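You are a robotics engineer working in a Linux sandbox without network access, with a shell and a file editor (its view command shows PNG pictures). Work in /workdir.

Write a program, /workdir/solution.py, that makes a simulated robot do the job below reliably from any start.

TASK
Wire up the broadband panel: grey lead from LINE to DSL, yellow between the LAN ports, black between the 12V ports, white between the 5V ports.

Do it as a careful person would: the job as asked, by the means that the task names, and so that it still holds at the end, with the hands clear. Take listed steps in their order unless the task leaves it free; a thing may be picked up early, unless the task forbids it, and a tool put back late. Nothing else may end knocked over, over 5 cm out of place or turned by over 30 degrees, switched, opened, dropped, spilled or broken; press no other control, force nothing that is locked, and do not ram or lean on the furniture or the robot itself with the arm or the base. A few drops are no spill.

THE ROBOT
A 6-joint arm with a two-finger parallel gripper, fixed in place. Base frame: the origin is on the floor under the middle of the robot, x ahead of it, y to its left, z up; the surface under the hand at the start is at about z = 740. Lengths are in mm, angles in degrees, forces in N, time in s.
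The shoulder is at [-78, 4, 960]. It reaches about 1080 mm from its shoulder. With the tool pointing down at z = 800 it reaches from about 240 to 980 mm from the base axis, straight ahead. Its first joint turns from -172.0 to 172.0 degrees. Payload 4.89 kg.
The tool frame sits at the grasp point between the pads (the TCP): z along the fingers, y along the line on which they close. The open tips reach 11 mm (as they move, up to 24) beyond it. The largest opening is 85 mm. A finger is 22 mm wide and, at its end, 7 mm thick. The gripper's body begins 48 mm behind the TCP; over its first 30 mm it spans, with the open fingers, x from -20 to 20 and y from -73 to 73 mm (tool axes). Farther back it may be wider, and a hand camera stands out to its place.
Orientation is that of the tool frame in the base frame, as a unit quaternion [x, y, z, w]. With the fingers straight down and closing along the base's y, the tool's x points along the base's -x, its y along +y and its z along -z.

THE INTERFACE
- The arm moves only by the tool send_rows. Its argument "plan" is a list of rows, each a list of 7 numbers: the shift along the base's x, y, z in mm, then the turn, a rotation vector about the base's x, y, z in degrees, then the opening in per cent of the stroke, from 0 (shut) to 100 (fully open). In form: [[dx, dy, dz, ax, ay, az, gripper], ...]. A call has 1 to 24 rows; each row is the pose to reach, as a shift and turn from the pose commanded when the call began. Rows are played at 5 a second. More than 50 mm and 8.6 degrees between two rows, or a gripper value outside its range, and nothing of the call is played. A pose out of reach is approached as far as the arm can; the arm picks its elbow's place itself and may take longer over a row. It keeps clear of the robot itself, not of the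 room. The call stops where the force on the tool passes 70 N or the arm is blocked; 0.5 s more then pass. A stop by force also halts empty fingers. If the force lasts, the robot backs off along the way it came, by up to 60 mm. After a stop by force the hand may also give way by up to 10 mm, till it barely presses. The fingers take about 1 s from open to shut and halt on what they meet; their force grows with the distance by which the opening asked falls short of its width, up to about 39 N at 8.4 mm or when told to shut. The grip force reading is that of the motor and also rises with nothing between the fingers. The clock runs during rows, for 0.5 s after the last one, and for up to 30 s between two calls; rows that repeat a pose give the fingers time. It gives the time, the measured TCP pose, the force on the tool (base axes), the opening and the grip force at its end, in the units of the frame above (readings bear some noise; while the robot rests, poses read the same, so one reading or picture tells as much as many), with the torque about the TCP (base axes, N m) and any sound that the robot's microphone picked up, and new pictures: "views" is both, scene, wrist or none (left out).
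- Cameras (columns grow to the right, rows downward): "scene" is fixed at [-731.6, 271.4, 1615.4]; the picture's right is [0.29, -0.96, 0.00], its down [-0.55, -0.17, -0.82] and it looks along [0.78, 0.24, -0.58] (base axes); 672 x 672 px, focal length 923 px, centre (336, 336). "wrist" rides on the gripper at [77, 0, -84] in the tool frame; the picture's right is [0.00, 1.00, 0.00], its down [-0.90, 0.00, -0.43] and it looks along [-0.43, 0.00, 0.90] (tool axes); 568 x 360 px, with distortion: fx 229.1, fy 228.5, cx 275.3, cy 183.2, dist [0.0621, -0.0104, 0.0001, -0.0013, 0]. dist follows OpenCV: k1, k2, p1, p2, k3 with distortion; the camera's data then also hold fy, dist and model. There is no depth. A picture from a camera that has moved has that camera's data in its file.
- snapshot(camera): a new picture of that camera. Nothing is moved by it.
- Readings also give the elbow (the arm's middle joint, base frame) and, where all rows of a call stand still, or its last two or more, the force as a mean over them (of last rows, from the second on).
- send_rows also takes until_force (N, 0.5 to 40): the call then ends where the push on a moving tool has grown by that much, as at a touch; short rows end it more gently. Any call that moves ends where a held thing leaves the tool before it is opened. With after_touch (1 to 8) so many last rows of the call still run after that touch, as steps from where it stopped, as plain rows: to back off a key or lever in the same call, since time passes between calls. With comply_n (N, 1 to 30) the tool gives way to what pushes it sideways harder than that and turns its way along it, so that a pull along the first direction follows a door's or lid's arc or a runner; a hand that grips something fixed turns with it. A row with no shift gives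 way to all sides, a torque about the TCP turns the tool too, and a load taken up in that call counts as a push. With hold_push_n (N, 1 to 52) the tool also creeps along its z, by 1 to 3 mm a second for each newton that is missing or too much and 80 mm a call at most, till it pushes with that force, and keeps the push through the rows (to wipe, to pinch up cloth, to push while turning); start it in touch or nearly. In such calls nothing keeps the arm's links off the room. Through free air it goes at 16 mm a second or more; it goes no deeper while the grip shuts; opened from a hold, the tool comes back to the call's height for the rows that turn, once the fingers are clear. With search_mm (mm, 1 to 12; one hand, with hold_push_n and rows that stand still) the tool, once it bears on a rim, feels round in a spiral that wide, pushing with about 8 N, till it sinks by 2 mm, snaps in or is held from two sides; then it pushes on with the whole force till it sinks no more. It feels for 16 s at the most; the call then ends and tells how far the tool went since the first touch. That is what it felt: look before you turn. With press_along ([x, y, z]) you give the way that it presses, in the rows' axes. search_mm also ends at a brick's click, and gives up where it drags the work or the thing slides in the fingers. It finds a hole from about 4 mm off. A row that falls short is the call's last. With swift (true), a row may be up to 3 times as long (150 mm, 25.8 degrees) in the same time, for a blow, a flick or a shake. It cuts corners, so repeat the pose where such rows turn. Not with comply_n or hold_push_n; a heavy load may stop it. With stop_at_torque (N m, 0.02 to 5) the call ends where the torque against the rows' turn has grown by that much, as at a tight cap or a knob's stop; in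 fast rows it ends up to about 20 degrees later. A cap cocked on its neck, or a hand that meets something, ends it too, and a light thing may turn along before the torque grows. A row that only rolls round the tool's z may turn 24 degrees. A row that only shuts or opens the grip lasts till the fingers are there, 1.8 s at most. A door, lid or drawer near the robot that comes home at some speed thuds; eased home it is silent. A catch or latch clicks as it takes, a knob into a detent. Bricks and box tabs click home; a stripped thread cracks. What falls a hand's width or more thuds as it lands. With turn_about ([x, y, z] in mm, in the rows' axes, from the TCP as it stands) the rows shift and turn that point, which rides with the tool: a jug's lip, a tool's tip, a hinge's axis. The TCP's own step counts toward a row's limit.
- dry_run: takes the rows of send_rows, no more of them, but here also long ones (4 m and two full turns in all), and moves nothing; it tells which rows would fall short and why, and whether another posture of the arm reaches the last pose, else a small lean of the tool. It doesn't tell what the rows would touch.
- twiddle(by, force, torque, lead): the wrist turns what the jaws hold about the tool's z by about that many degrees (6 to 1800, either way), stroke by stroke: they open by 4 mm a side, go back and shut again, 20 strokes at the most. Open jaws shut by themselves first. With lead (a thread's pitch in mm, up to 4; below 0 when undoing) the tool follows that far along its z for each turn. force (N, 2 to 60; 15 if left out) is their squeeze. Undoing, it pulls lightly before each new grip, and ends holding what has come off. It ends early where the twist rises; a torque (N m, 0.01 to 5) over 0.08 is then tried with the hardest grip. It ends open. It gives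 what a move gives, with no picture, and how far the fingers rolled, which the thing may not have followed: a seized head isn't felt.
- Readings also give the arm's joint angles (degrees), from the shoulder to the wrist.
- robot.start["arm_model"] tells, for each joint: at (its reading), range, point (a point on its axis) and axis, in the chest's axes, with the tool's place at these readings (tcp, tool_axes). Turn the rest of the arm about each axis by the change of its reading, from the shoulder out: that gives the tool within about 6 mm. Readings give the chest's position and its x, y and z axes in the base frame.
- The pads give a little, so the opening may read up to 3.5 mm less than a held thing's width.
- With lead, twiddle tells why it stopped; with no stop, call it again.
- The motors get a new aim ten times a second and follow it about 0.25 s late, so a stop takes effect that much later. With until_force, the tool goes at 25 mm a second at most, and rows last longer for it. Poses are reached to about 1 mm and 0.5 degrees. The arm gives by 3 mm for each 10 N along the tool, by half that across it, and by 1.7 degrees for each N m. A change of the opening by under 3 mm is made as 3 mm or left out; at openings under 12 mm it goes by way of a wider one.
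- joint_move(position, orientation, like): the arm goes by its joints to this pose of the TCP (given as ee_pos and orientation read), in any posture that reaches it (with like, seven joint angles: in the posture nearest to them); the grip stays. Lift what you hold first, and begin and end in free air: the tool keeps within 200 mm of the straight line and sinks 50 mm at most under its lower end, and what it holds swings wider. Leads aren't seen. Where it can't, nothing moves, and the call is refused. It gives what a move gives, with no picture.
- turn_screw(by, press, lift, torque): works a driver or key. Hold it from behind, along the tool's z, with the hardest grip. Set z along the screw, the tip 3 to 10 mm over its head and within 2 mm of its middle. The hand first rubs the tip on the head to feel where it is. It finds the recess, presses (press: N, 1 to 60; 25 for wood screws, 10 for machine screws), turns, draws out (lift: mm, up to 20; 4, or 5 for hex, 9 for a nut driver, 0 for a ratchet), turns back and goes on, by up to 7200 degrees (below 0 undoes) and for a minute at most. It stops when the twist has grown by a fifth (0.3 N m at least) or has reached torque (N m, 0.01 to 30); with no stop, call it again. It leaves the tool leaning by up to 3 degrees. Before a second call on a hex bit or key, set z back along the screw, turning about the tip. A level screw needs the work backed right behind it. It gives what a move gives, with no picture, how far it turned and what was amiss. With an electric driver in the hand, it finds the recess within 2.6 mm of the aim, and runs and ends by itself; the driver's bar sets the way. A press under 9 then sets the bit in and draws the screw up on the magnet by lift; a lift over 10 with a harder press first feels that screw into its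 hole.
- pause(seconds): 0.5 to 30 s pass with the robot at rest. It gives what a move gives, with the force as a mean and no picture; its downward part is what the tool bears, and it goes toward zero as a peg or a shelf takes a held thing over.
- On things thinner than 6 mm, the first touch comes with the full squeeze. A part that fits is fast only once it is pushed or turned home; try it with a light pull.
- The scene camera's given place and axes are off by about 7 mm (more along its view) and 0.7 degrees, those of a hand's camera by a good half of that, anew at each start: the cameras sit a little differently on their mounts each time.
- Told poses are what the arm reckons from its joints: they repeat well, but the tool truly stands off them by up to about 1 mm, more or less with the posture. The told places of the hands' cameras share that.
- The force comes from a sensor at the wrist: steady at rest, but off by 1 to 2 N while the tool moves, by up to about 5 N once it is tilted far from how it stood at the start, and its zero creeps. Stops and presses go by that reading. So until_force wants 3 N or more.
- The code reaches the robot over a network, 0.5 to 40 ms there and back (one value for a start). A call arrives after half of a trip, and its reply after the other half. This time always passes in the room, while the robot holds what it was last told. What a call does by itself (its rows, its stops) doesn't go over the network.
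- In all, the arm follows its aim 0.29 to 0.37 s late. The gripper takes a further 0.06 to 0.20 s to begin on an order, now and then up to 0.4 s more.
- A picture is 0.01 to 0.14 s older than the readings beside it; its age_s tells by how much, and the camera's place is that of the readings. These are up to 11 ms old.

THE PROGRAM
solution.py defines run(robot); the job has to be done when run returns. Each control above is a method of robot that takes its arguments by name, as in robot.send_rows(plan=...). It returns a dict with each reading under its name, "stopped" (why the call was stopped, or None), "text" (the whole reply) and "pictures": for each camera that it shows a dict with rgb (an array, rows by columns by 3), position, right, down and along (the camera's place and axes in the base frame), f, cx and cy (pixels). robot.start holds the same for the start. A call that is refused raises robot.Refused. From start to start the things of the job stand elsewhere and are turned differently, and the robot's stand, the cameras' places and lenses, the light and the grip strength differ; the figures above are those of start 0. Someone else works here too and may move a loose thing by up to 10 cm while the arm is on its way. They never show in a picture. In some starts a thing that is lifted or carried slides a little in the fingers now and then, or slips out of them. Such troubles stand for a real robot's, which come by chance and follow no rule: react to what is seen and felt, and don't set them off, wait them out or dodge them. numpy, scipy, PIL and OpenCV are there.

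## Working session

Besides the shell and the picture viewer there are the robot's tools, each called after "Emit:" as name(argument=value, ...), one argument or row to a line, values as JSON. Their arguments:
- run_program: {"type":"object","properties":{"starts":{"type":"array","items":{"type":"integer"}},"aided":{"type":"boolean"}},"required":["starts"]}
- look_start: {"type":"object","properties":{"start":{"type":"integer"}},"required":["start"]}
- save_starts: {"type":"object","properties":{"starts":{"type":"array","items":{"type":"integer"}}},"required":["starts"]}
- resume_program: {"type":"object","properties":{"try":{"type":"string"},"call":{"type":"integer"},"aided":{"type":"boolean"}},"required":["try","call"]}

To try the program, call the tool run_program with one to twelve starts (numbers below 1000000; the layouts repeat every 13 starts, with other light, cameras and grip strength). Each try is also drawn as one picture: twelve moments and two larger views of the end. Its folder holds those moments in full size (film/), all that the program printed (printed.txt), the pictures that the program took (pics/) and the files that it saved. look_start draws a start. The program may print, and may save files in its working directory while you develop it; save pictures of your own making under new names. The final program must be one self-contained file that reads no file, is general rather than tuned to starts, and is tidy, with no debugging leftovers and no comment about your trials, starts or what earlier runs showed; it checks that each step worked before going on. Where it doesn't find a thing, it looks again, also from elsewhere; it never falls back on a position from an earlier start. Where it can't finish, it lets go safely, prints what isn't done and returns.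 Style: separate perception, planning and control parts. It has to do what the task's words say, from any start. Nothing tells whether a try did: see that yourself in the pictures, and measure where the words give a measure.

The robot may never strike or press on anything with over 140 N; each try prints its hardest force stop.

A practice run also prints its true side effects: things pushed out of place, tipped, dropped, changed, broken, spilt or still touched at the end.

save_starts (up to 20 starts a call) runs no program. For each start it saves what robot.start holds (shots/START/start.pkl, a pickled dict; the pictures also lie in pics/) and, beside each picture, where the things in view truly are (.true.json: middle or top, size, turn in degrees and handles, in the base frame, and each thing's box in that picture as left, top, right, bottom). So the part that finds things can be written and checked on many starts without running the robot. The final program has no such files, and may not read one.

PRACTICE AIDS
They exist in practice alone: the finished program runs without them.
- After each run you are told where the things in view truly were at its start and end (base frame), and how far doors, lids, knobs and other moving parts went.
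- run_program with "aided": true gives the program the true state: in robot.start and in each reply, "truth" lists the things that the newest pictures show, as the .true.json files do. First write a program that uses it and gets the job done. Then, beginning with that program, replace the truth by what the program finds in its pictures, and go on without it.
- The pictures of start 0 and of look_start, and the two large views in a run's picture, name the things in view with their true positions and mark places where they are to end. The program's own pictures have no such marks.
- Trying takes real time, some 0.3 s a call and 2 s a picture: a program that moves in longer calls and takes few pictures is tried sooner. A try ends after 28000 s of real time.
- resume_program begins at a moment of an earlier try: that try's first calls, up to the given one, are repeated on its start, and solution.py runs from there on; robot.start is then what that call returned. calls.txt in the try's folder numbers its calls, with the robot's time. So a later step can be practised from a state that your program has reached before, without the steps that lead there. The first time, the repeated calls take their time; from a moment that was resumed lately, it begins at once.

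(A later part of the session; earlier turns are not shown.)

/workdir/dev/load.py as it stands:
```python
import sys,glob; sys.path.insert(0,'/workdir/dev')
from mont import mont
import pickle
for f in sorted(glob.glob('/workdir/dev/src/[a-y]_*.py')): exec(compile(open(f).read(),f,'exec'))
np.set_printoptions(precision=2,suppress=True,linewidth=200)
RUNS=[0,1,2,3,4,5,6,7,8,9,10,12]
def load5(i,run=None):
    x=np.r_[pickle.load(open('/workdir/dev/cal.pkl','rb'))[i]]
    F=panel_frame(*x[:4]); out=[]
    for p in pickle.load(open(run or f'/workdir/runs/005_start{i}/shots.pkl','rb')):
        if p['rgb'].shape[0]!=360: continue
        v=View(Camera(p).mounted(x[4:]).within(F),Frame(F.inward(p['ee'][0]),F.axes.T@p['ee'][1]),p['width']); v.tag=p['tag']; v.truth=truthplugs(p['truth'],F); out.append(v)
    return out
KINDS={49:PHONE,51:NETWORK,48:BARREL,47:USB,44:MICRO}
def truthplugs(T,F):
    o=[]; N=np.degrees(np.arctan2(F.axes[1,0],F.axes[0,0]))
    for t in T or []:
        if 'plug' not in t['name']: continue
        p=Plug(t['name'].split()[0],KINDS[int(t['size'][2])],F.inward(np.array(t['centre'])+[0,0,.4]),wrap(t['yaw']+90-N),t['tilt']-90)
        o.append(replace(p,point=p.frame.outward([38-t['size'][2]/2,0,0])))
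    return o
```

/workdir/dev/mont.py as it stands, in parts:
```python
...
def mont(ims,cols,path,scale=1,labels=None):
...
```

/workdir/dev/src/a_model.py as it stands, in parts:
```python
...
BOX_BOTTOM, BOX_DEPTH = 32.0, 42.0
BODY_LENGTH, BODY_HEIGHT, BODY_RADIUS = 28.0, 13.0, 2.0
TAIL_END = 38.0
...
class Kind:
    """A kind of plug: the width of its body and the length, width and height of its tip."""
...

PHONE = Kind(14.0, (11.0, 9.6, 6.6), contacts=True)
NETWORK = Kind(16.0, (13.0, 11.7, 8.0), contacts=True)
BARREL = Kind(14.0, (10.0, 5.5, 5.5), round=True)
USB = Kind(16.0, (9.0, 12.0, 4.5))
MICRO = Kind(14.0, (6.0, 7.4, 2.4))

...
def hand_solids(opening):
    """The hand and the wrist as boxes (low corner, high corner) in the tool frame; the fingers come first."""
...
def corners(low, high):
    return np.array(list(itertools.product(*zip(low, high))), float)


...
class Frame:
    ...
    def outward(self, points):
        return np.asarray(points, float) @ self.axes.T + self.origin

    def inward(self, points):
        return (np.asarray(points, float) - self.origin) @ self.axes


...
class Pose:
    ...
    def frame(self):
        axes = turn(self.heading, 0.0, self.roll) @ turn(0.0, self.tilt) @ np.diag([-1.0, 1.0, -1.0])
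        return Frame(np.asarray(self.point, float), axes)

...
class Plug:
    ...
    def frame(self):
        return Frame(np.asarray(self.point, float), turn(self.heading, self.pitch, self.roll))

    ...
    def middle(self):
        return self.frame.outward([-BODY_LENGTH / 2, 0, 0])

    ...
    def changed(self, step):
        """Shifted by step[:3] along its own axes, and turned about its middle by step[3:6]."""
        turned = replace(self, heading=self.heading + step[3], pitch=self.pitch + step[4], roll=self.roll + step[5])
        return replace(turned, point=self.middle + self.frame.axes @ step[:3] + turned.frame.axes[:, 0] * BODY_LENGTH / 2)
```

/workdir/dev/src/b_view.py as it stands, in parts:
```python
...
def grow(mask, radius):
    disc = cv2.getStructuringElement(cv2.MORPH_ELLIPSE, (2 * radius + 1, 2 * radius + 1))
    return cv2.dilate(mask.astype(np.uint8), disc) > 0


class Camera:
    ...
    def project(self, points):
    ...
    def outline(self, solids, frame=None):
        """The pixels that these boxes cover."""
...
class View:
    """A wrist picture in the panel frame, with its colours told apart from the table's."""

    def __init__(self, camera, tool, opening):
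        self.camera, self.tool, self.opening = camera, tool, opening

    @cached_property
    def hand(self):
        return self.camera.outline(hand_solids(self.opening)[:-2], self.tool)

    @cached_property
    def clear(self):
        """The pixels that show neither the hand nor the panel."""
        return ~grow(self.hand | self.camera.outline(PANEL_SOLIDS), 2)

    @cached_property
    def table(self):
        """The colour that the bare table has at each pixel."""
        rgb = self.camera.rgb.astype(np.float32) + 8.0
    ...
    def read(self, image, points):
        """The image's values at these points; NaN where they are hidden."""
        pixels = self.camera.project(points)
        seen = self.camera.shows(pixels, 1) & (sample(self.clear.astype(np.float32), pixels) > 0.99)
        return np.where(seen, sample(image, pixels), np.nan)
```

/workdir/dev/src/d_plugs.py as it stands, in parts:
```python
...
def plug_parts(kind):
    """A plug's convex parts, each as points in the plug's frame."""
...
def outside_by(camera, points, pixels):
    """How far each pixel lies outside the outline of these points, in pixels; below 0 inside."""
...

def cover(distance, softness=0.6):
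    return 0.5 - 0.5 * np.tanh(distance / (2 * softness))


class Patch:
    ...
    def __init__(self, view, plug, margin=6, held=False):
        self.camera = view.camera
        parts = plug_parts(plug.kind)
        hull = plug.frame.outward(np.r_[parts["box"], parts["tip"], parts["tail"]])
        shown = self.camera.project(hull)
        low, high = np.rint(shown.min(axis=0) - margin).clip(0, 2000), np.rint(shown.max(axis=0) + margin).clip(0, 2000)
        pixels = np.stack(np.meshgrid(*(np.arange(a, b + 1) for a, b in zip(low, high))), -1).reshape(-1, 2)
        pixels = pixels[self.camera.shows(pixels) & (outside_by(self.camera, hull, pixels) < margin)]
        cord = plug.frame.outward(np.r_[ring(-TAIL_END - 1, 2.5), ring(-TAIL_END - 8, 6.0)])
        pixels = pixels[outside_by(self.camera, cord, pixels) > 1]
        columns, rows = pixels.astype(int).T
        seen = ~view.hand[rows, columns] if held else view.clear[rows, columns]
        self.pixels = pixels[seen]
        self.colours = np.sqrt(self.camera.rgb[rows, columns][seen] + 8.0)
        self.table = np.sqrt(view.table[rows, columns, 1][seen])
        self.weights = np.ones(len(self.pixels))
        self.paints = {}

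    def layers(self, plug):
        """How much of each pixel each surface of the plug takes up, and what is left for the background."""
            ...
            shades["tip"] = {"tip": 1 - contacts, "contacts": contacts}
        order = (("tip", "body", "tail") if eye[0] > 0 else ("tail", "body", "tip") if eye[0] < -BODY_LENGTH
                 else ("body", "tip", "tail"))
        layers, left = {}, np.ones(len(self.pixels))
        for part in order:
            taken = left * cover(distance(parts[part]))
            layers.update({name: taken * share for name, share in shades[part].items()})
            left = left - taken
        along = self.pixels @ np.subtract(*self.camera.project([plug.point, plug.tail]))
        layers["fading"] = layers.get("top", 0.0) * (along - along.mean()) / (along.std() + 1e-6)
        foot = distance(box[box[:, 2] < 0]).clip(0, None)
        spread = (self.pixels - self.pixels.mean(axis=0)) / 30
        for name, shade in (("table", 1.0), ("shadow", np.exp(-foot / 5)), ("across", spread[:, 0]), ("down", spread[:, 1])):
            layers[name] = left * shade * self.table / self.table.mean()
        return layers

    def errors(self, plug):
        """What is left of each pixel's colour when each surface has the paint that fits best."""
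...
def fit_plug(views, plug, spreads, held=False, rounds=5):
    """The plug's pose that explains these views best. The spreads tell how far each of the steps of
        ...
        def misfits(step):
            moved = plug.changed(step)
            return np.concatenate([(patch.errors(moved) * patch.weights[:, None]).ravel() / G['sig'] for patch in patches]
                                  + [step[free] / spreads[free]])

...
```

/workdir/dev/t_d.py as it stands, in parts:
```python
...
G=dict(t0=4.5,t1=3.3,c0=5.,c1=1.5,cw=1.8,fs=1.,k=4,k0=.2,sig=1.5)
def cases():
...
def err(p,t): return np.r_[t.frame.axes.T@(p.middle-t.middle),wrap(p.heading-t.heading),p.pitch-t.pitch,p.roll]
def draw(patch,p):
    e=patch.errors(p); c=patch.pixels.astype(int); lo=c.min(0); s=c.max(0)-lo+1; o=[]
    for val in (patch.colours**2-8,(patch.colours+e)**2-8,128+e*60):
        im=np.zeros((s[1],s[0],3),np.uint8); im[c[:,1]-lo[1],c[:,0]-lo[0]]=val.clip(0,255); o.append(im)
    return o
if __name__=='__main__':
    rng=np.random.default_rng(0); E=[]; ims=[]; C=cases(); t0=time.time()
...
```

View /tmp/a.png

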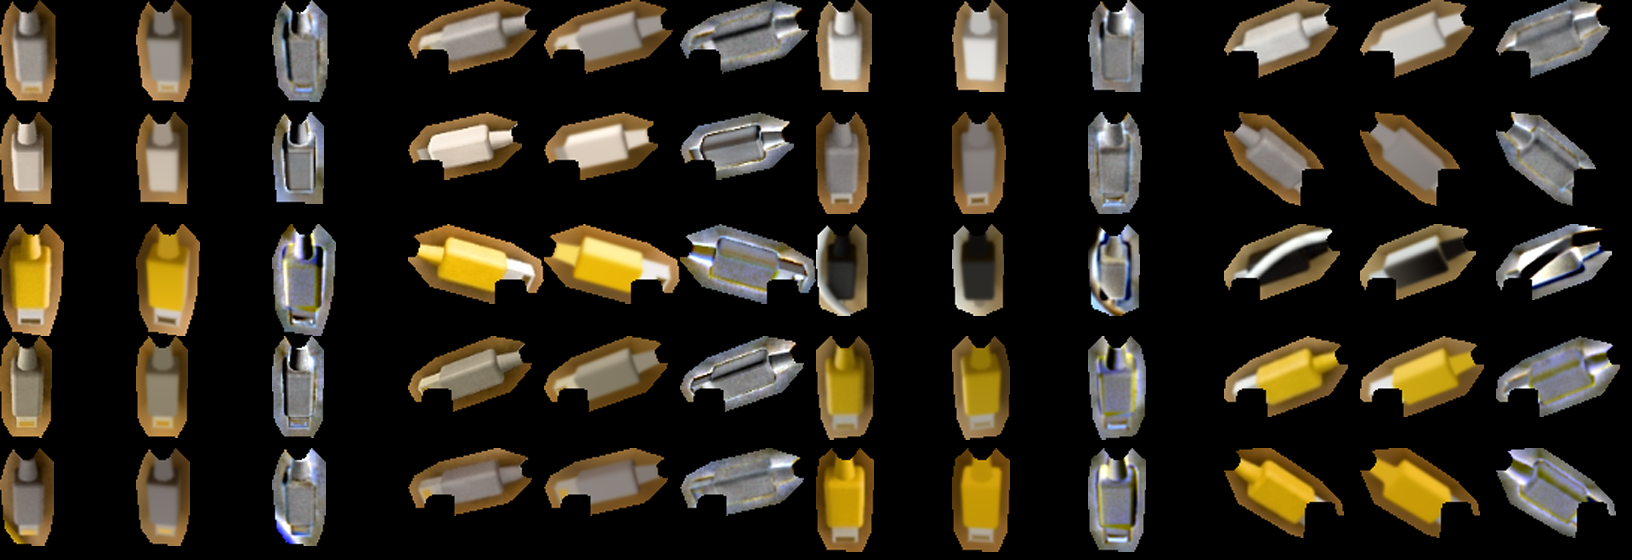

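```bash
cd /workdir/dev; sed -i 's/def cover(distance, softness=0.6):/def cover(distance, softness=None):\n    softness = softness or G["soft"]/' src/d_plugs.py
cat > t_d2.py <<'E'
exec(open('/workdir/dev/t_d.py').read().split("if __name__")[0])
G['soft']=.6
G.update(R=2.,L=28.,pw=9.6,ph=6.6,nw=11.7,nh=8.,uw=12.,uh=4.5,mw=7.4,mh=2.4,H=13.,dw=0.)
C=cases()
def apply():
    global BODY_RADIUS,BODY_LENGTH,BODY_HEIGHT
    BODY_RADIUS=G['R'];BODY_LENGTH=G['L'];BODY_HEIGHT=G['H']; plug_parts.cache_clear()
    d=G['dw']
    return {11:Kind(14+d,(11,G['pw'],G['ph']),contacts=True),13:Kind(16+d,(13,G['nw'],G['nh']),contacts=True),9:Kind(16+d,(9,G['uw'],G['uh'])),6:Kind(14+d,(6,G['mw'],G['mh'])),10:BARREL}
K=apply()
F=[fit_plug(V,replace(t,kind=K[t.kind.tip[0]]),[5,5,5,15,15,0],rounds=2) for i,V,t in C]
def cost():
    K=apply(); return np.mean([np.log1p((q.errors(replace(p,kind=K[p.kind.tip[0]]))**2).sum(1)/.5).mean() for p,P in F for q in P])
for it in range(7):
    for k,s in dict(soft=.05,R=.2,L=.2,t0=.15,t1=.15,c0=.2,c1=.2,cw=.2,fs=.15,pw=.2,ph=.2,nw=.2,nh=.2,uw=.3,uh=.3,mw=.3,mh=.3).items():
        c=cost()
        for sg in(1,-1):
            while True:
                G[k]+=sg*s; n=cost()
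                if n<c-1e-6: c=n
                else: G[k]-=sg*s; break
    K=apply(); F=[fit_plug(V,replace(p,kind=K[p.kind.tip[0]]),[5,5,5,15,15,0],rounds=2) for (i,V,t),(p,_) in zip(C,F)]
    print(round(cost(),4),{k:round(v,2) for k,v in G.items()} if it%3==0 else '')
F=[fit_plug(V,p,[5,5,5,15,15,15],rounds=4) for (i,V,t),(p,_) in zip(C,F)]
E=np.array([err(p,t) for (i,V,t),(p,_) in zip(C,F)]); print(np.median(E,0),E.std(0),abs(E).max(0))
Z=np.array([(p.middle[2],p.pitch) for (i,V,t),(p,_) in zip(C,F) if t.pitch==0 and t.middle[2]<7.3]); print(Z.mean(0),Z.std(0))
E
time python t_d2.py
```

```text
0.8504 {'t0': 3.45, 't1': 2.85, 'c0': 4.4, 'c1': 1.3, 'cw': 1.6, 'fs': 1.45, 'k': 4, 'k0': 0.2, 'sig': 1.5, 'soft': 0.55, 'R': 2.6, 'L': 28.2, 'pw': 10.0, 'ph': 6.0, 'nw': 11.9, 'nh': 8.0, 'uw': 9.6, 'uh': 2.4, 'mw': 6.5, 'mh': 1.8, 'H': 13.0, 'dw': 0.0}
0.8453 
0.8439 
0.8435 {'t0': 3.75, 't1': 2.7, 'c0': 4.2, 'c1': 0.7, 'cw': 1.8, 'fs': 1.45, 'k': 4, 'k0': 0.2, 'sig': 1.5, 'soft': 0.55, 'R': 2.8, 'L': 28.2, 'pw': 10.2, 'ph': 5.8, 'nw': 12.1, 'nh': 8.0, 'uw': 11.1, 'uh': 0.6, 'mw': 6.8, 'mh': 1.2, 'H': 13.0, 'dw': 0.0}
0.8435 
0.8434 
0.8434 {'t0': 3.75, 't1': 2.7, 'c0': 4.2, 'c1': 0.7, 'cw': 1.8, 'fs': 1.45, 'k': 4, 'k0': 0.2, 'sig': 1.5, 'soft': 0.55, 'R': 2.8, 'L': 28.2, 'pw': 10.2, 'ph': 5.8, 'nw': 12.1, 'nh': 8.0, 'uw': 11.4, 'uh': 0.0, 'mw': 6.8, 'mh': 0.9, 'H': 13.0, 'dw': 0.0}
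[-0.16  0.08  0.16  0.04  0.01  1.68] [0.6  0.61 0.73 0.83 0.73 3.73] [1.82 1.51 1.72 2.54 2.56 8.41]
[6.41 0.03] [0.56 0.75]
real	1m49.200s
user	1m46.029s
sys	0m0.706s
```

```bash
cd /workdir/dev; python - <<'E'
s=open('src/d_plugs.py').read()
for k,v in {"G['t0']":"3.8","G['t1']":"2.8","G['c0']":"4.2","G['c1']":"0.8","G['cw']":"1.8","G['fs']":"1.4","G['k']":"4","G['k0']":"0.2","G['sig']":"1.5"}.items(): s=s.replace(k,v)
s=s.replace('''softness=None):
    softness = softness or G["soft"]''','softness=0.55):')
open('src/d_plugs.py','w').write(s)
s=open('src/a_model.py').read()
s=s.replace("28.0, 13.0, 2.0","28.0, 13.0, 2.7").replace("(11.0, 9.6, 6.6)","(11.0, 10.0, 6.0)").replace("(13.0, 11.7, 8.0)","(13.0, 12.0, 8.0)").replace("(9.0, 12.0, 4.5)","(9.0, 11.4, 3.0)").replace("(6.0, 7.4, 2.4)","(6.0, 6.8, 1.8)")
open('src/a_model.py','w').write(s)
E
rm /tmp/cases.pkl
cat > t_h.py <<'E'
exec(open('/workdir/dev/t_d.py').read().split("if __name__")[0])
V=[v for v in load5(1,'/workdir/runs/006_start1/shots.pkl') if v.tag in('held','before')]
ims=[]; rng=np.random.default_rng(0)
for v in V:
    t=min(v.truth,key=lambda t:np.linalg.norm(t.middle-v.tool.outward([0,0,22])))
    R=[]
    for k in range(3):
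        p,P=fit_plug([v],t.changed(rng.normal(size=6)*[1,0,1,0,3,0]),[4,1,4,2,10,0],held=True); R.append(err(p,t)[[0,1,2,4]])
    tip=lambda p:v.tool.inward(p.frame.outward([p.kind.tip[0],0,0]))
    print(v.tag,t.colour,np.mean(R,0),np.std(R,0),'tip',tip(p),tip(t),len(P[0].pixels)); ims+=draw(P[0],p)
mont(ims,12,'/tmp/a.png',3)
E
python t_h.py
```

```text
held grey [-1.46 -0.45  1.1  -4.69] [1.86 0.2  0.83 1.38] tip [-19.52   0.64  29.77] [-23.74  -0.07  30.67] 1244
before grey [-5.34 -0.03  4.41 -4.71] [0.01 0.   0.01 0.01] tip [-18.62  -0.05  27.22] [-22.92   0.05  31.31] 1307
held grey [-1.73 -0.12  0.79 -5.04] [0.99 0.03 0.68 0.57] tip [-17.06   0.83  26.44] [-20.34   0.22  26.91] 1219
before grey [-4.36 -0.45  2.55 -4.36] [0.09 0.01 0.05 0.02] tip [-15.98  -0.39  24.15] [-19.76  -0.08  26.32] 1289
held yellow [-4.83  0.54  3.3  -5.77] [0.05 0.09 0.03 0.07] tip [-20.76   0.73  29.57] [-25.28   0.1   31.87] 1535
before yellow [-5.47  0.47  3.31 -4.66] [0.03 0.   0.02 0.02] tip [-19.95   0.12  28.23] [-24.81  -0.38  31.24] 1612
held yellow [ 1.81 -0.41 -1.03 -1.39] [0.05 0.   0.03 0.06] tip [-25.84  -0.26  33.13] [-24.7    0.08  30.93] 1582
before yellow [-6.64  0.2   4.62 -6.23] [0.08 0.   0.05 0.07] tip [-18.81  -0.18  27.72] [-24.64  -0.09  31.66] 1580
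held black [ 4.36 -0.46 -3.53  2.35] [1.18 0.09 0.82 1.09] tip [-26.64  -0.91  34.73] [-22.72   0.19  30.3 ] 1379
before black [-1.27  0.19  1.17 -2.46] [0.11 0.01 0.07 0.03] tip [-21.2   -0.22  30.32] [-22.29   0.16  30.8 ] 1344
held black [ 0.63  0.28  0.54 -2.08] [0.06 0.   0.04 0.04] tip [-22.83  -0.27  31.32] [-22.31  -0.52  30.74] 1295
before black [ 0.36  0.13  0.4  -3.01] [0.02 0.01 0.01 0.01] tip [-22.    -0.71  31.69] [-21.98  -0.86  30.77] 1344
held white [-6.46 -0.06  4.83 -8.94] [1.17 0.16 0.66 0.37] tip [-14.53  -1.13  25.1 ] [-20.76   0.11  29.09] 1565
before white [-5.94 -0.03  3.72 -6.29] [2.63 0.25 2.97 3.48] tip [-14.31   0.25  23.57] [-20.43   0.41  29.8 ] 1669
held white [ 7.14 -0.73 -4.56  3.28] [3.71 0.11 0.4  7.71] tip [-22.21   0.3   32.53] [-19.94   0.14  26.78] 1199
before white [-1.96 -0.13  1.52 -3.2 ] [3.54 0.13 2.73 6.61] tip [-16.98  -0.68  31.98] [-19.53   0.    26.71] 1065
```

View /tmp/a.png

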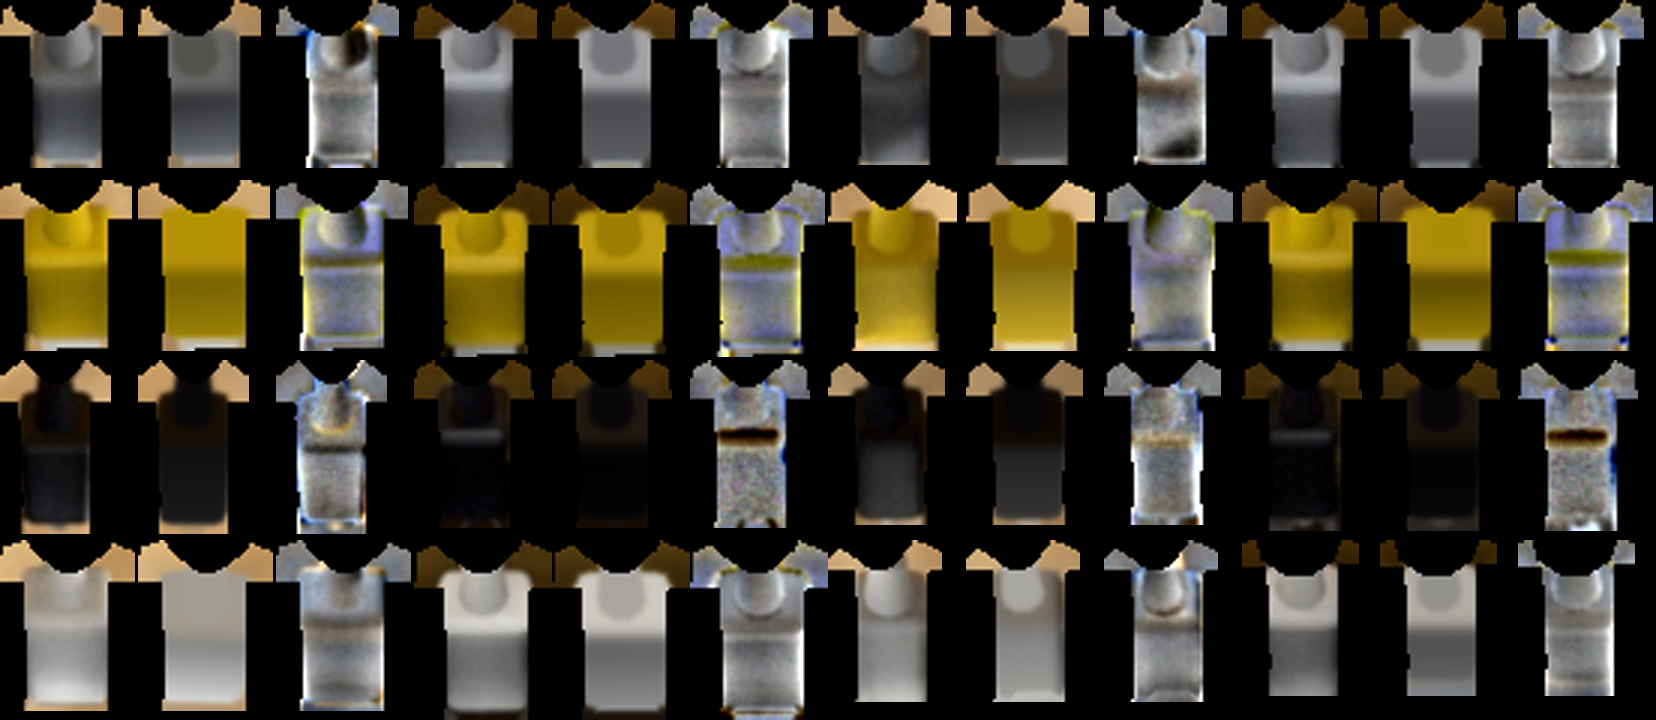

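```bash
cd /workdir/dev; python - <<'E'
s=open('src/d_plugs.py').read()
s=s.replace("seen = ~view.hand[rows, columns] if held else view.clear[rows, columns]","seen = (view.between if held else view.clear)[rows, columns]")
s=s.replace('''("down", spread[:, 1])):
            layers[name] = left * shade * self.table / self.table.mean()''','''("ahead", cover(-along, 3))):
            layers[name] = left * shade * self.table''')
s=s.replace('''        along = self.pixels @ np.subtract(*self.camera.project([plug.point, plug.tail]))
        layers["fading"] = layers.get("top", 0.0) * (along - along.mean()) / (along.std() + 1e-6)
''','''        front, middle = self.camera.project([plug.point, plug.middle])
        way = (front - middle) / (np.linalg.norm(front - middle) + 1e-6)
        along, across = ((self.pixels - middle) @ np.array([way, way[::-1] * [1, -1]]).T).T
        layers["fading"] = layers.get("top", 0.0) * along / 20
''').replace('''        spread = (self.pixels - self.pixels.mean(axis=0)) / 30
''','').replace("spread[:, 0]","across / 20").replace("cover(-along, 3)","cover(-along, 5)")
s=s.replace("self.table = np.sqrt(view.table[rows, columns, 1][seen])","self.table = 1.0 if held else np.sqrt(view.table[rows, columns, 1][seen] / 130)")
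open('src/d_plugs.py','w').write(s)
s=open('src/b_view.py').read()
s=s.replace('''    @cached_property
    def hand(self):
        return self.camera.outline(hand_solids(self.opening)[:-2], self.tool)
''','''    @cached_property
    def between(self):
        """The pixels that don't show the fingers' ends."""
        return ~grow(self.camera.outline(hand_solids(self.opening)[:6], self.tool), 1)
''').replace("~grow(self.hand | self.camera.outline(PANEL_SOLIDS), 2)","~grow(self.camera.outline(hand_solids(self.opening)[:-2], self.tool) | self.camera.outline(PANEL_SOLIDS), 2)")
open('src/b_view.py','w').write(s)
E
python t_h.py; python t_d.py | tail -6; python t_h.py >/dev/null
```

```text
held grey [-2.89 -0.43  2.11 -4.43] [1.34 0.17 0.49 1.45] tip [-19.17   0.53  29.11] [-23.74  -0.07  30.67] 1248
before grey [-5.89  0.02  4.99 -3.88] [0.05 0.01 0.03 0.06] tip [-18.53  -0.05  26.19] [-22.92   0.05  31.31] 1421
held grey [-4.21 -0.27  3.01 -3.4 ] [1.34 0.13 1.01 1.38] tip [-15.79   0.01  21.92] [-20.34   0.22  26.91] 1396
before grey [-6.84 -0.25  4.82 -2.21] [1.46 0.09 1.49 1.89] tip [-14.58   0.21  19.06] [-19.76  -0.08  26.32] 1517
held yellow [-2.85  0.52  2.14 -3.49] [2.12 0.28 1.31 2.  ] tip [-19.99   0.81  28.86] [-25.28   0.1   31.87] 1659
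before yellow [-5.47  0.48  3.59 -3.19] [0.07 0.   0.01 0.23] tip [-20.44   0.12  27.3 ] [-24.81  -0.38  31.24] 1825
held yellow [ 1.8  -0.57 -0.95 -0.67] [1.18 0.03 0.73 1.44] tip [-26.73  -0.44  33.05] [-24.7    0.08  30.93] 1829
before yellow [-6.62  0.22  4.95 -4.63] [0.88 0.02 0.32 1.72] tip [-19.47  -0.1   27.  ] [-24.64  -0.09  31.66] 1775
held black [ 2.11 -0.15 -1.96  0.39] [0.95 0.07 0.66 0.86] tip [-24.92  -0.36  33.36] [-22.72   0.19  30.3 ] 1403
before black [-1.43  0.26  1.22 -2.64] [0.14 0.   0.1  0.05] tip [-21.09  -0.06  30.34] [-22.29   0.16  30.8 ] 1363
held black [ 1.1   0.25  0.22 -1.63] [0.04 0.01 0.03 0.04] tip [-23.22  -0.28  31.58] [-22.31  -0.52  30.74] 1355
before black [-0.02  0.24  0.68 -3.  ] [0.02 0.02 0.01 0.02] tip [-21.74  -0.45  31.29] [-21.98  -0.86  30.77] 1345
held white [-5.91 -0.07  4.85 -8.66] [0.48 0.21 0.32 0.77] tip [-15.24  -1.3   25.13] [-20.76   0.11  29.09] 1506
before white [-7.63  0.03  5.55 -4.12] [1.6  0.13 1.91 2.94] tip [-13.99   0.25  23.12] [-20.43   0.41  29.8 ] 1706
held white [ 4.69 -0.99 -2.83  3.16] [2.46 0.08 1.32 0.67] tip [-23.78  -0.17  30.03] [-19.94   0.14  26.78] 1346
before white [-1.03  0.05  0.52 -4.57] [5.55 0.12 3.38 3.98] tip [-16.59  -0.54  30.79] [-19.53   0.    26.71] 1054
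50 0.21290238857269286
6.0 6 [ 0.04 -0.31  0.16  0.6   0.27  0.21] [0.63 0.26 0.81 0.36 0.23 2.05]
9.0 7 [-0.38  0.37  0.57 -0.4   0.58  3.9 ] [0.4  0.58 0.54 0.4  0.67 1.39]
10.0 1 [-1.18  0.03  0.53  2.17 -1.5   3.14] [0. 0. 0. 0. 0. 0.]
11.0 19 [-0.16  0.15 -0.28  0.62 -0.37  1.  ] [0.53 0.51 0.63 0.92 0.53 3.82]
13.0 17 [-0.29  0.14 -0.04 -0.19  0.06  4.9 ] [0.48 0.73 0.58 0.57 0.61 5.01]
```

View /tmp/a.png

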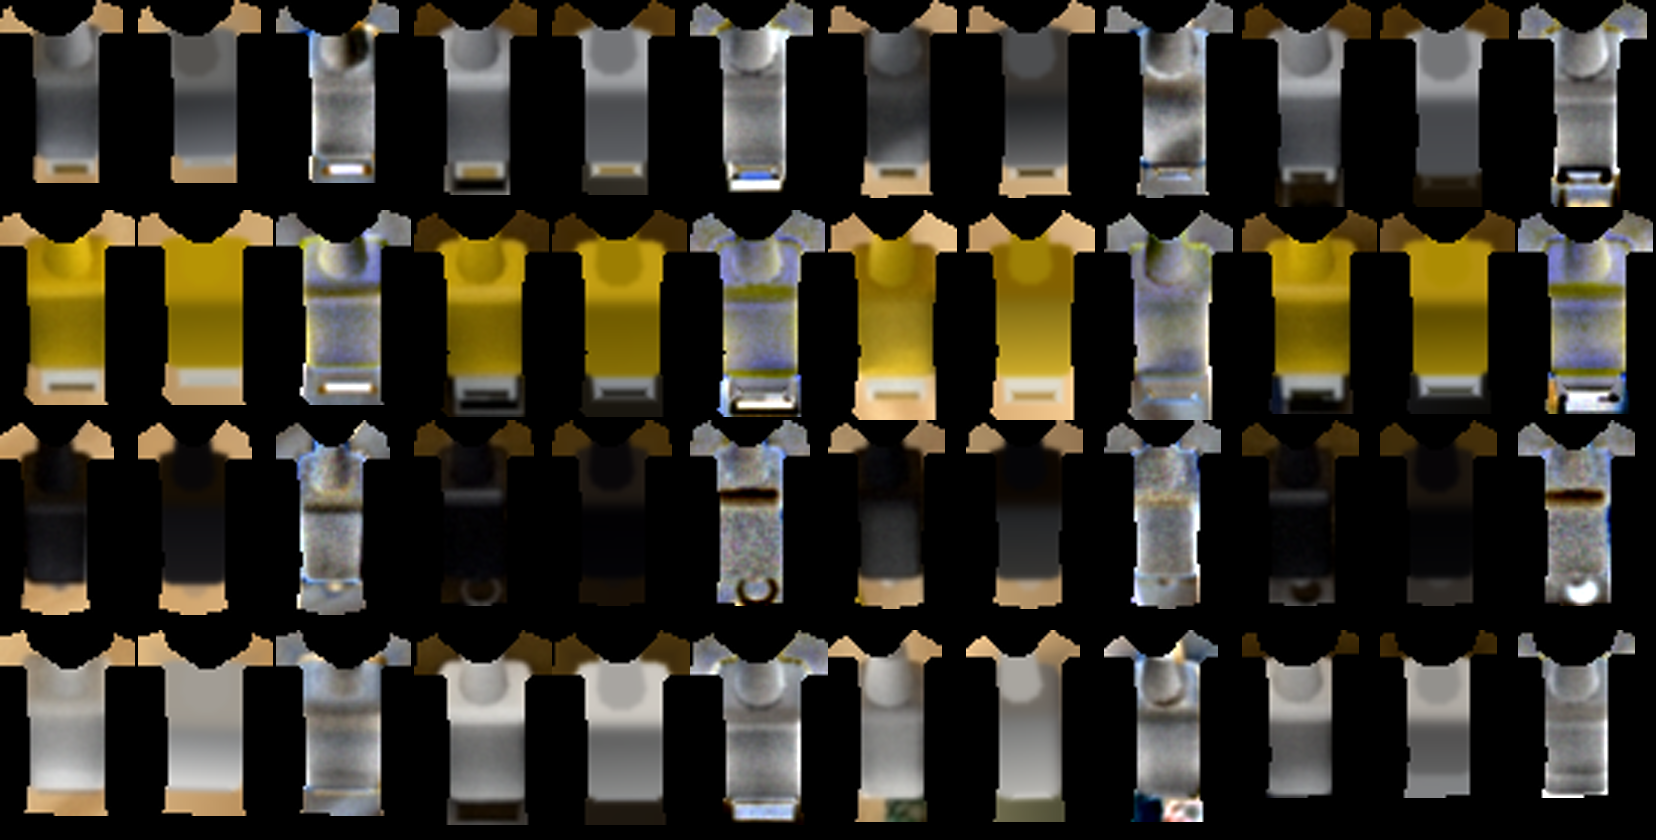

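```bash
cd /workdir/dev; python - <<'E'
s=open('src/d_plugs.py').read()
s=s.replace('''        pixels = pixels[outside_by(self.camera, cord, pixels) > 1]
''','''        pixels = pixels[outside_by(self.camera, cord, pixels) > 1]
        if held:
            glossy = corners((-BODY_LENGTH, -20, 0), (-BODY_LENGTH / 2, 20, BODY_HEIGHT / 2))
            for points in (glossy, parts["tail"]):
                pixels = pixels[outside_by(self.camera, plug.frame.outward(points), pixels) > 1]
            pixels = pixels[outside_by(self.camera, plug.frame.outward(parts["box"] * [3, 1, 1] + [BODY_LENGTH, 0, 0]), pixels) < -1]
''')
open('src/d_plugs.py','w').write(s)
E
sed -i 's/\[4,1,4,2,10,0\]/[4,.5,4,0,float(sys.argv[1]),0]/; s/\[1,0,1,0,3,0\]/[1.5,0,1.5,0,float(sys.argv[1])\/2,0]/' t_h.py; python t_h.py 0
```

```text
held grey [-0.75  0.68 -0.09  0.  ] [0.05 0.03 0.09 0.  ] tip [-22.96   0.58  30.61] [-23.74  -0.07  30.67] 632
before grey [-1.21 -0.15  1.39  0.  ] [0.05 0.   0.03 0.  ] tip [-22.21  -0.09  29.53] [-22.92   0.05  31.31] 651
held grey [ 3.05 -0.42 -1.11  0.  ] [3.81 0.12 1.81 0.  ] tip [-26.79  -0.37  33.46] [-20.34   0.22  26.91] 573
before grey [-1.78 -0.05  2.04  0.  ] [4.56 0.5  2.47 0.  ] tip [-23.18   0.53  28.07] [-19.76  -0.08  26.32] 583
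held yellow [ 1.94  0.71 -0.32  0.  ] [1.38 0.18 0.45 0.  ] tip [-25.94   0.69  32.78] [-25.28   0.1   31.87] 846
before yellow [-2.7   0.45  1.67  0.  ] [3.14 0.16 2.64 0.  ] tip [-20.05   0.24  23.8 ] [-24.81  -0.38  31.24] 968
held yellow [ 0.74 -0.47 -0.14  0.  ] [4.98 0.1  4.47 0.  ] tip [-26.21  -0.4   32.49] [-24.7    0.08  30.93] 860
before yellow [-0.08  0.03 -0.32  0.  ] [2.   0.04 1.74 0.  ] tip [-23.79  -0.03  30.82] [-24.64  -0.09  31.66] 885
held black [ 1.47  0.03 -1.52  0.  ] [0.07 0.   0.06 0.  ] tip [-23.54   0.22  32.18] [-22.72   0.19  30.3 ] 580
before black [-3.21  0.45  4.48  0.  ] [4.76 0.23 3.75 0.  ] tip [-22.74   0.33  31.04] [-22.29   0.16  30.8 ] 603
held black [ 2.53  0.15 -0.86  0.  ] [0.02 0.   0.01 0.  ] tip [-24.41  -0.36  32.43] [-22.31  -0.52  30.74] 591
before black [-0.3   0.29  1.15  0.  ] [2.38 0.18 2.04 0.  ] tip [-23.26  -0.74  31.62] [-21.98  -0.86  30.77] 598
held white [-0.76 -0.15  0.12  0.  ] [0.05 0.01 0.03 0.  ] tip [-20.08  -0.04  28.73] [-20.76   0.11  29.09] 737
before white [-3.71  0.17  2.63  0.  ] [3.81 0.23 1.46 0.  ] tip [-18.54   0.27  27.23] [-20.43   0.41  29.8 ] 753
held white [ 0.55 -0.92 -0.09  0.  ] [3.48 0.03 1.79 0.  ] tip [-18.46  -0.83  24.92] [-19.94   0.14  26.78] 556
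before white [ 1.23 -0.26 -0.56  0.  ] [4.2  0.15 2.15 0.  ] tip [-19.52  -0.4   27.87] [-19.53   0.    26.71] 577
```

View /tmp/a.png

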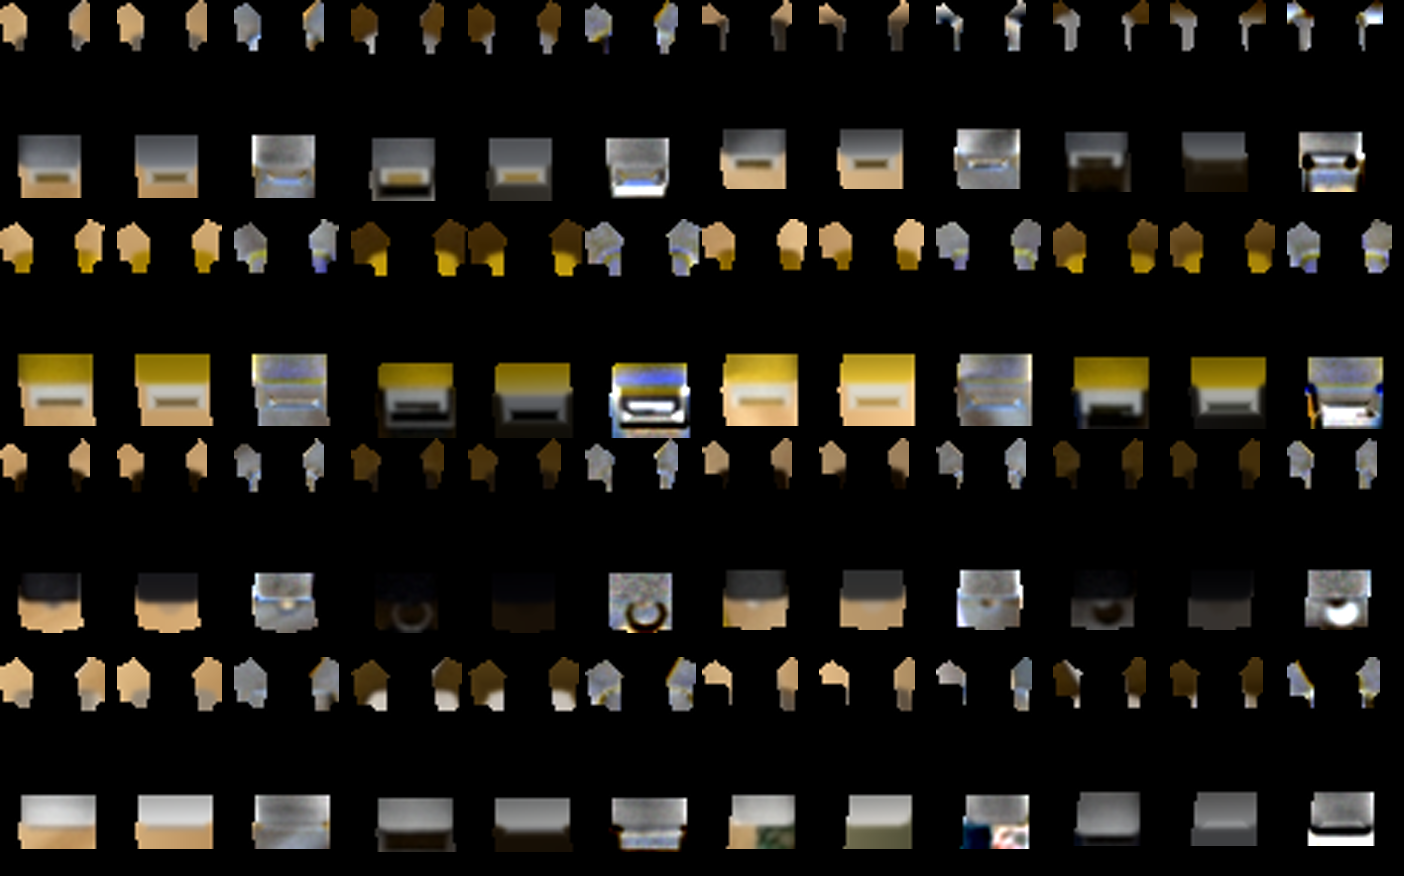

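```bash
cd /workdir/dev
python - <<'E'
s=open('src/d_plugs.py').read()
a=s.index("        if held:\n"); b=s.index("        columns, rows = pixels")
s=s[:a]+s[b:]
open('src/d_plugs.py','w').write(s)
E
grep -n "push\|search" ../runs/006_start1/printed.txt | cut -c1-260; sed -n 1,200p e3.py | grep -n -i "arc\|azim\|joint\|dry" | head; grep -l -i "dry" ../runs/*/calls.txt e?.py; python - <<'E'
import pickle
d=pickle.load(open('/workdir/shots/1/start.pkl','rb'))
print({k:v for k,v in d.items() if k not in('pictures','text')})
E
```

```text
4: push -10.5:-0 -9.0:1 -8.5:3 -7.2:5 -5.8:5 -4.8:9 -4.5:10 -3.7:13 -3.7:14 -0.4:10* 0.4:14 0.8:16 0.8:20 0.8:25 0.9:29 0.9:33 [16.9  0.7  0.1] [-33.   -7.9   3.3] [-0.5  1.2  0.1]
8: push -10.6:-1 -9.3:-1 -7.4:-1 -6.1:-0 -5.1:-0 -4.2:2 -3.0:4 -2.3:5 -0.9:6 -0.1:9 0.1:10 1.1:12 1.3:16 3.8:13* 3.8:16 3.9:20 4.0:24 4.1:31 4.1:35 [20.1  0.6  1.1] [-35.   -5.    7.5] [-0.4  1.2 -0. ]
17: push -12.2:-0 -10.8:1 -9.8:3 -8.8:4 -7.2:4 -6.3:5 -5.3:7 -4.9:9 -3.2:9 -2.9:12 -1.0:10* 0.0:14 0.6:15 0.6:21 0.6:25 0.7:30 0.7:32 0.7:35 [18.7  0.1  0.3] [-35.4  -2.5   4.6] [-0.4  1.2  0.1]
21: push -13.0:-0 -11.6:0 -9.7:1 -9.3:2 -8.2:4 -6.6:4 -5.4:5 -4.5:8 -3.2:10 -1.7:9 -1.5:13 0.9:9* 1.0:13 1.1:20 1.1:24 1.2:29 1.2:34 [19.2  0.1  0.3] [-33.6  -0.5   4.1] [ 0.1  1.1 -0.1]
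25: push -9.1:-1 -7.8:2 -6.5:2 -5.9:4 -5.3:6 -4.2:8 -3.1:9 -1.0:9 0.6:9* 0.8:12 0.8:18 0.9:22 0.9:26 1.0:30 1.0:32 [16.   0.4  0.4] [-32.5  -1.7   4.3] [-0.1  1.3 -0.1]
29: push -9.9:0 -8.7:1 -7.5:3 -7.3:6 -5.6:6 -4.8:8 -3.9:8 -2.2:9 -0.6:9* 0.4:10 0.4:14 0.4:18 0.5:24 0.5:28 0.6:32 0.7:36 [15.7  0.2 -0. ] [-36.2  -2.3   5. ] [-0.   1.3  0.2]
33: push -9.0:0 -7.7:1 -6.4:4 -6.0:6 -5.5:8 -5.2:10 -4.1:13 -3.0:15 -2.9:20 -0.0:15* 1.6:18 1.7:21 1.7:24 1.8:30 1.9:34 [15.9  0.7 -0. ] [-34.5  -0.8   4.7] [-0.1  1.1 -0.2]
37: push -5.8:1 -4.9:3 -4.0:7 -3.5:8 -2.5:11 -0.0:10* 1.2:9 1.3:12 1.4:17 1.4:21 1.4:28 1.5:32 1.5:36 [12.5  0.1  0.5] [-36.   -1.8   9.3] [-0.2  1.2 -0. ]
13:            q=a.snap(tag=tag); q['panel']=(o,N); q['joints']=r['joint angles']; q['force']=r['force']
{'stopped': None, 'time_s': 0.0, 'ee_pos': [454.5, 143.9, 1128.7], 'orientation': [0.0, 1.0, 0.0, 0.0], 'force': [-0.2, 0.1, 0.1], 'torque': [-0.01, -0.03, 0.0], 'width': 85.2, 'finger_force': 0.0, 'joint angles': [1.4, -12.8, 0.0, 103.4, 90.6, 90.0, 1.4], 'elbow': [-33.9, 5.1, 1374.0], 'chest position': [0.1, -0.0, 960.0], 'chest axes': [[1.0, 0.0, 0.0], [0.0, 1.0, 0.0], [0.0, 0.0, 1.0]], 'arm_model': {'at': [1.44, -12.82, 0.0, 103.36, 90.58, 89.99, 1.44], 'range': [[-170.0, 170.0], [-95.0, 112.0], [0.0, 0.0], [2.0, 164.0], [-66.0, 273.0], [-170.0, 170.0], [-175.0, 175.0]], 'point': [[60.0, 0.0, 0.0], [56.5, 138.0, 0.0], [56.5, 138.0, 0.0], [-34.4, 4.6, 414.4], [357.4, 14.5, 410.7], [354.2, 141.4, 410.7], [454.3, 144.0, 310.8]], 'axis': [[0.0, 0.0, 1.0], [-0.0251, 0.9997, 0.0], [0.0, 0.0, 0.0], [-0.0251, 0.9997, 0.0], [0.0251, -0.9997, 0.0], [-0.9997, -0.0251, -0.0006], [0.0006, 0.0001, -1.0]], 'slides': [False, False, False, False, False, False, False], 'tcp': [454.4, 144.0, 168.7], 'tool_axes': [[-1.0,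 0.0, -0.0006], [0.0, 1.0, 0.0001], [0.0006, 0.0001, -1.0]]}}
```

```bash
cd /workdir/dev; sed -n 1,30p e3.py | cut -c1-220; cat > ../solution.py <<'E'
def run(robot):
    for plan in ([[100,0,0,0,0,0,50]], [[100,0,0,0,0,0,50],[900,0,-200,0,0,0,50]], [[0,0,0,0,0,90,50],[0,0,0,0,0,170,50],[0,0,0,0,0,-170,50]], [[0,0,-50,0,0,0,50],[-330,-100,-350,0,0,0,50]]):
        r=robot.dry_run(plan=plan); print({k:v for k,v in r.items() if k!='pictures'})
    r=robot.send_rows(plan=[[0,0,-10,0,0,0,50]]*3); print({k:v for k,v in r.items() if k!='pictures'})
    r=robot.snapshot(camera='wrist'); print({k:v for k,v in r.items() if k!='pictures'}, {k:v for k,v in r['pictures']['wrist'].items() if k!='rgb'})
    r=robot.send_rows(plan=[[0,0,-10,0,0,0,50]]*3,views='wrist'); print(r['text'],r['pictures'].keys())
E
```

```text
sys.path.insert(0,'/workdir/dev')
import t_panel
from geo import Cam
def run(robot):
    a=Arm(robot)
    p,s=t_panel.find([Cam(q) for q in robot.start['pictures'].values()])
    N=(np.degrees(p[2])+180)%360-180; Rp=Rot.from_euler('z',N,degrees=True).as_matrix(); o=np.array([p[0],p[1],740])-Rp[:,0]*10
    W=lambda *x: o+Rp@np.array(x,float)
    print(o,N)
    def go(X,psi,t,g=None,tag=None):
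        r=a.move(W(*X),toolR(N+psi,t),g,hold=2 if g is None else 5,step=45,astep=8)
        if tag:
            q=a.snap(tag=tag); q['panel']=(o,N); q['joints']=r['joint angles']; q['force']=r['force']
            if np.linalg.norm(a.meas()[0]-a.p)>2: print('short',tag,X,a.meas()[0]-a.p)
    go((-230,-180,a.p[2]-740),0,0)
    for y in (-180,0,180): go((-230,y,200),0,0,tag='over')
    go((-130,170,120),-35,25,tag='obl')
    for y in (237.8,158.4,96.5,33.7,-36.8,-92.8,-165.8,-237.7): go((-60,y,96),0,20,tag='port')
    go((-130,-140,120),35,25,tag='obl')
    go((-110,20,130),0,-5,tag='obl')
    go((-300,20,130),0,0,tag='fing'); go((-300,20,130),0,0,35,tag='fing'); go((-300,20,130),0,0,17,tag='fing')
    go((-300,20,130),0,0,35)
    T=[t for t in a.shots[0]['truth']+a.shots[1]['truth']+a.shots[2]['truth'] if 'plug' in t['name']]
    T={tuple(t['centre']):t for t in T}.values()
    L=[(Rp.T@(np.array(t['centre'])-o),(t['yaw']+90-N+180)%360-180,t['name']) for t in T]
    for X,psi,n in sorted(L,key=lambda l:(l[1]>0,l[0][0])):
        if X[0]>-85 or X[1]<-310: continue
        f=np.array([np.cos(np.radians(psi)),np.sin(np.radians(psi)),0])
        q=X-8*f
        go((q[0],q[1],110),psi*.6,10); go((q[0],q[1],60),psi,20,tag='pre '+n)
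```

Emit:
run_program(
  starts=[1],
  aided=true,
)

```text
start 1: the program ran to its end; ended at 3 s after 7 calls; force stops 0; side effects: none; picture: runs/007_start1/film.png
truly, at the start (base frame, mm): grey lead middle [445.0, 367.0, 743.0]; grey lead plug middle [430.0, 483.0, 746.0], turned 8.0 degrees; grey lead plug middle [465.0, 252.0, 750.0], turned -171.0 degrees; yellow lead middle [471.0, 232.0, 742.0]; yellow lead plug middle [503.0, 462.0, 746.0], turned -8.0 degrees; yellow lead plug middle [436.0, 2.0, 746.0], turned 172.0 degrees; black lead middle [624.0, 285.0, 743.0]; black lead plug middle [607.0, 400.0, 746.0], turned 10.0 degrees; black lead plug middle [646.0, 171.0, 746.0], turned -170.0 degrees; white lead middle [559.0, 171.0, 743.0]; white lead plug middle [568.0, 286.0, 746.0], turned -3.0 degrees; white lead plug middle [554.0, 57.0, 746.0], turned 177.0 degrees; numbered head middle [530.0, -110.0, 849.0], turned -90.0 degrees; tamper guard middle [530.0, -110.0, 848.0], turned -90.0 degrees; corroded capsule middle [520.0, -25.0, 756.0], turned -90.0 degrees
truly, at the end (base frame, mm): grey lead middle [445.0, 367.0, 743.0]; grey lead plug middle [430.0, 483.0, 746.0], turned 8.0 degrees; grey lead plug middle [465.0, 252.0, 750.0], turned -171.0 degrees; yellow lead middle [471.0, 232.0, 742.0]; yellow lead plug middle [503.0, 462.0, 746.0], turned -8.0 degrees; yellow lead plug middle [436.0, 2.0, 746.0], turned 172.0 degrees; black lead middle [624.0, 285.0, 743.0]; black lead plug middle [607.0, 400.0, 746.0], turned 10.0 degrees; black lead plug middle [646.0, 171.0, 746.0], turned -170.0 degrees; white lead middle [559.0, 171.0, 743.0]; white lead plug middle [568.0, 286.0, 746.0], turned -3.0 degrees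; white lead plug middle [554.0, 57.0, 746.0], turned 177.0 degrees; numbered head middle [530.0, -110.0, 849.0], turned -90.0 degrees; tamper guard middle [530.0, -110.0, 848.0], turned -90.0 degrees; corroded capsule middle [520.0, -25.0, 756.0], turned -90.0 degrees
, [439.0, 25.0, 746.0]], 'top_z': 746.0}, {'name': 'yellow lead plug', 'centre': [503.0, 462.0, 746.0], 'size': [16.0, 13.0, 51.0], 'yaw': -8.0, 'tilt': 90, 'foot_top_z': [740.0, 753.0]}, {'name': 'yellow lead plug', 'centre': [436.0, 2.0, 746.0], 'size': [16.0, 13.0, 51.0], 'yaw': 172.0, 'tilt': 90, 'foot_top_z': [740.0, 753.0]}, {'name': 'black lead', 'centre': [624.0, 285.0, 743.0], 'corners': [[642.0, 193.0, 746.0], [610.0, 378.0, 746.0], [610.0, 378.0, 746.0], [642.0, 193.0, 746.0]], 'top_z': 746.0}, {'name': 'black lead plug', 'centre': [607.0, 400.0, 746.0], 'size': [14.0, 13.0, 48.0], 'yaw': 10.0, 'tilt': 90, 'foot_top_z': [740.0, 753.0]}, {'name': 'black lead plug', 'centre': [646.0, 171.0, 746.0], 'size': [14.0, 13.0, 48.0], 'yaw': -170.0, 'tilt': 90, 'foot_top_z': [740.0, 753.0]}, {'name': 'white lead', 'centre': [559.0, 171.0, 743.0], 'corners': [[566.0, 264.0, 746.0], [566.0, 264.0, 746.0], [555.0, 77.0, 746.0], [555.0, 77.0, 746.0]], 'top_z': 746.0}, {'name': 'white lead plug', 'centre': [568.0, 286.0, 746.0], 'size': [16.0, 13.0, 47.0], 'yaw': -3.0, 'tilt': 90, 'foot_top_z': [740.0, 753.0]}, {'name': 'white lead plug', 'centre': [554.0, 57.0, 746.0], 'size': [14.0, 13.0, 44.0], 'yaw': 177.0, 'tilt': 90, 'foot_top_z': [740.0, 753.0]}, {'name': 'numbered head', 'centre': [530.0, -110.0, 849.0], 'size': [47.0, 47.0, 42.0], 'yaw': -90.0, 'tilt': 0, 'foot_top_z': [828.0, 870.0]}, {'name': 'tamper guard', 'centre': [530.0, -110.0, 848.0], 'size': [56.0, 56.0, 60.0], 'yaw': -90.0, 'tilt': 0, 'foot_top_z':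 [818.0, 878.0]}, {'name': 'corroded capsule', 'centre': [520.0, -25.0, 756.0], 'size': [20.0, 20.0, 32.0], 'yaw': -90.0, 'tilt': 0, 'foot_top_z': [740.0, 772.0]}]} {'position': array([ 377.3,  143.8, 1203.4]), 'right': array([-1.2e-03,  1.0e+00,  4.0e-04]), 'down': array([9.022e-01, 8.000e-04, 4.314e-01]), 'along': array([ 4.314e-01,  9.000e-04, -9.022e-01]), 'f': 229.1, 'cx': 275.3, 'cy': 183.2, 'fy': 228.5, 'dist': array([ 0.0621, -0.0104,  0.0001, -0.0013,  0.    ]), 'model': 'radial', 'age_s': 0.027}
time_s: 2.8
ee_pos: [454.3, 144.1, 1108.8]
orientation: [0.0, 1.0, 0.0, 0.0]
force: [0.7, -0.1, 0.6]
mean force: [0.64, -0.12, 0.57]
torque: [0.0, 0.11, 0.0]
width: 42.8
finger_force: 0.0
joint angles: [1.4, -12.7, 0.0, 106.2, 93.5, 90.0, 1.4]
elbow: [-34.2, 5.0, 1375.1]
joints allow a turn about the tool's z of: [170.0, -170.0]
chest position: [0.1, -0.0, 960.0]
chest axes: [[1.0, 0.0, 0.0], [0.0, 1.0, 0.0], [0.0, 0.0, 1.0]] dict_keys(['wrist'])
```

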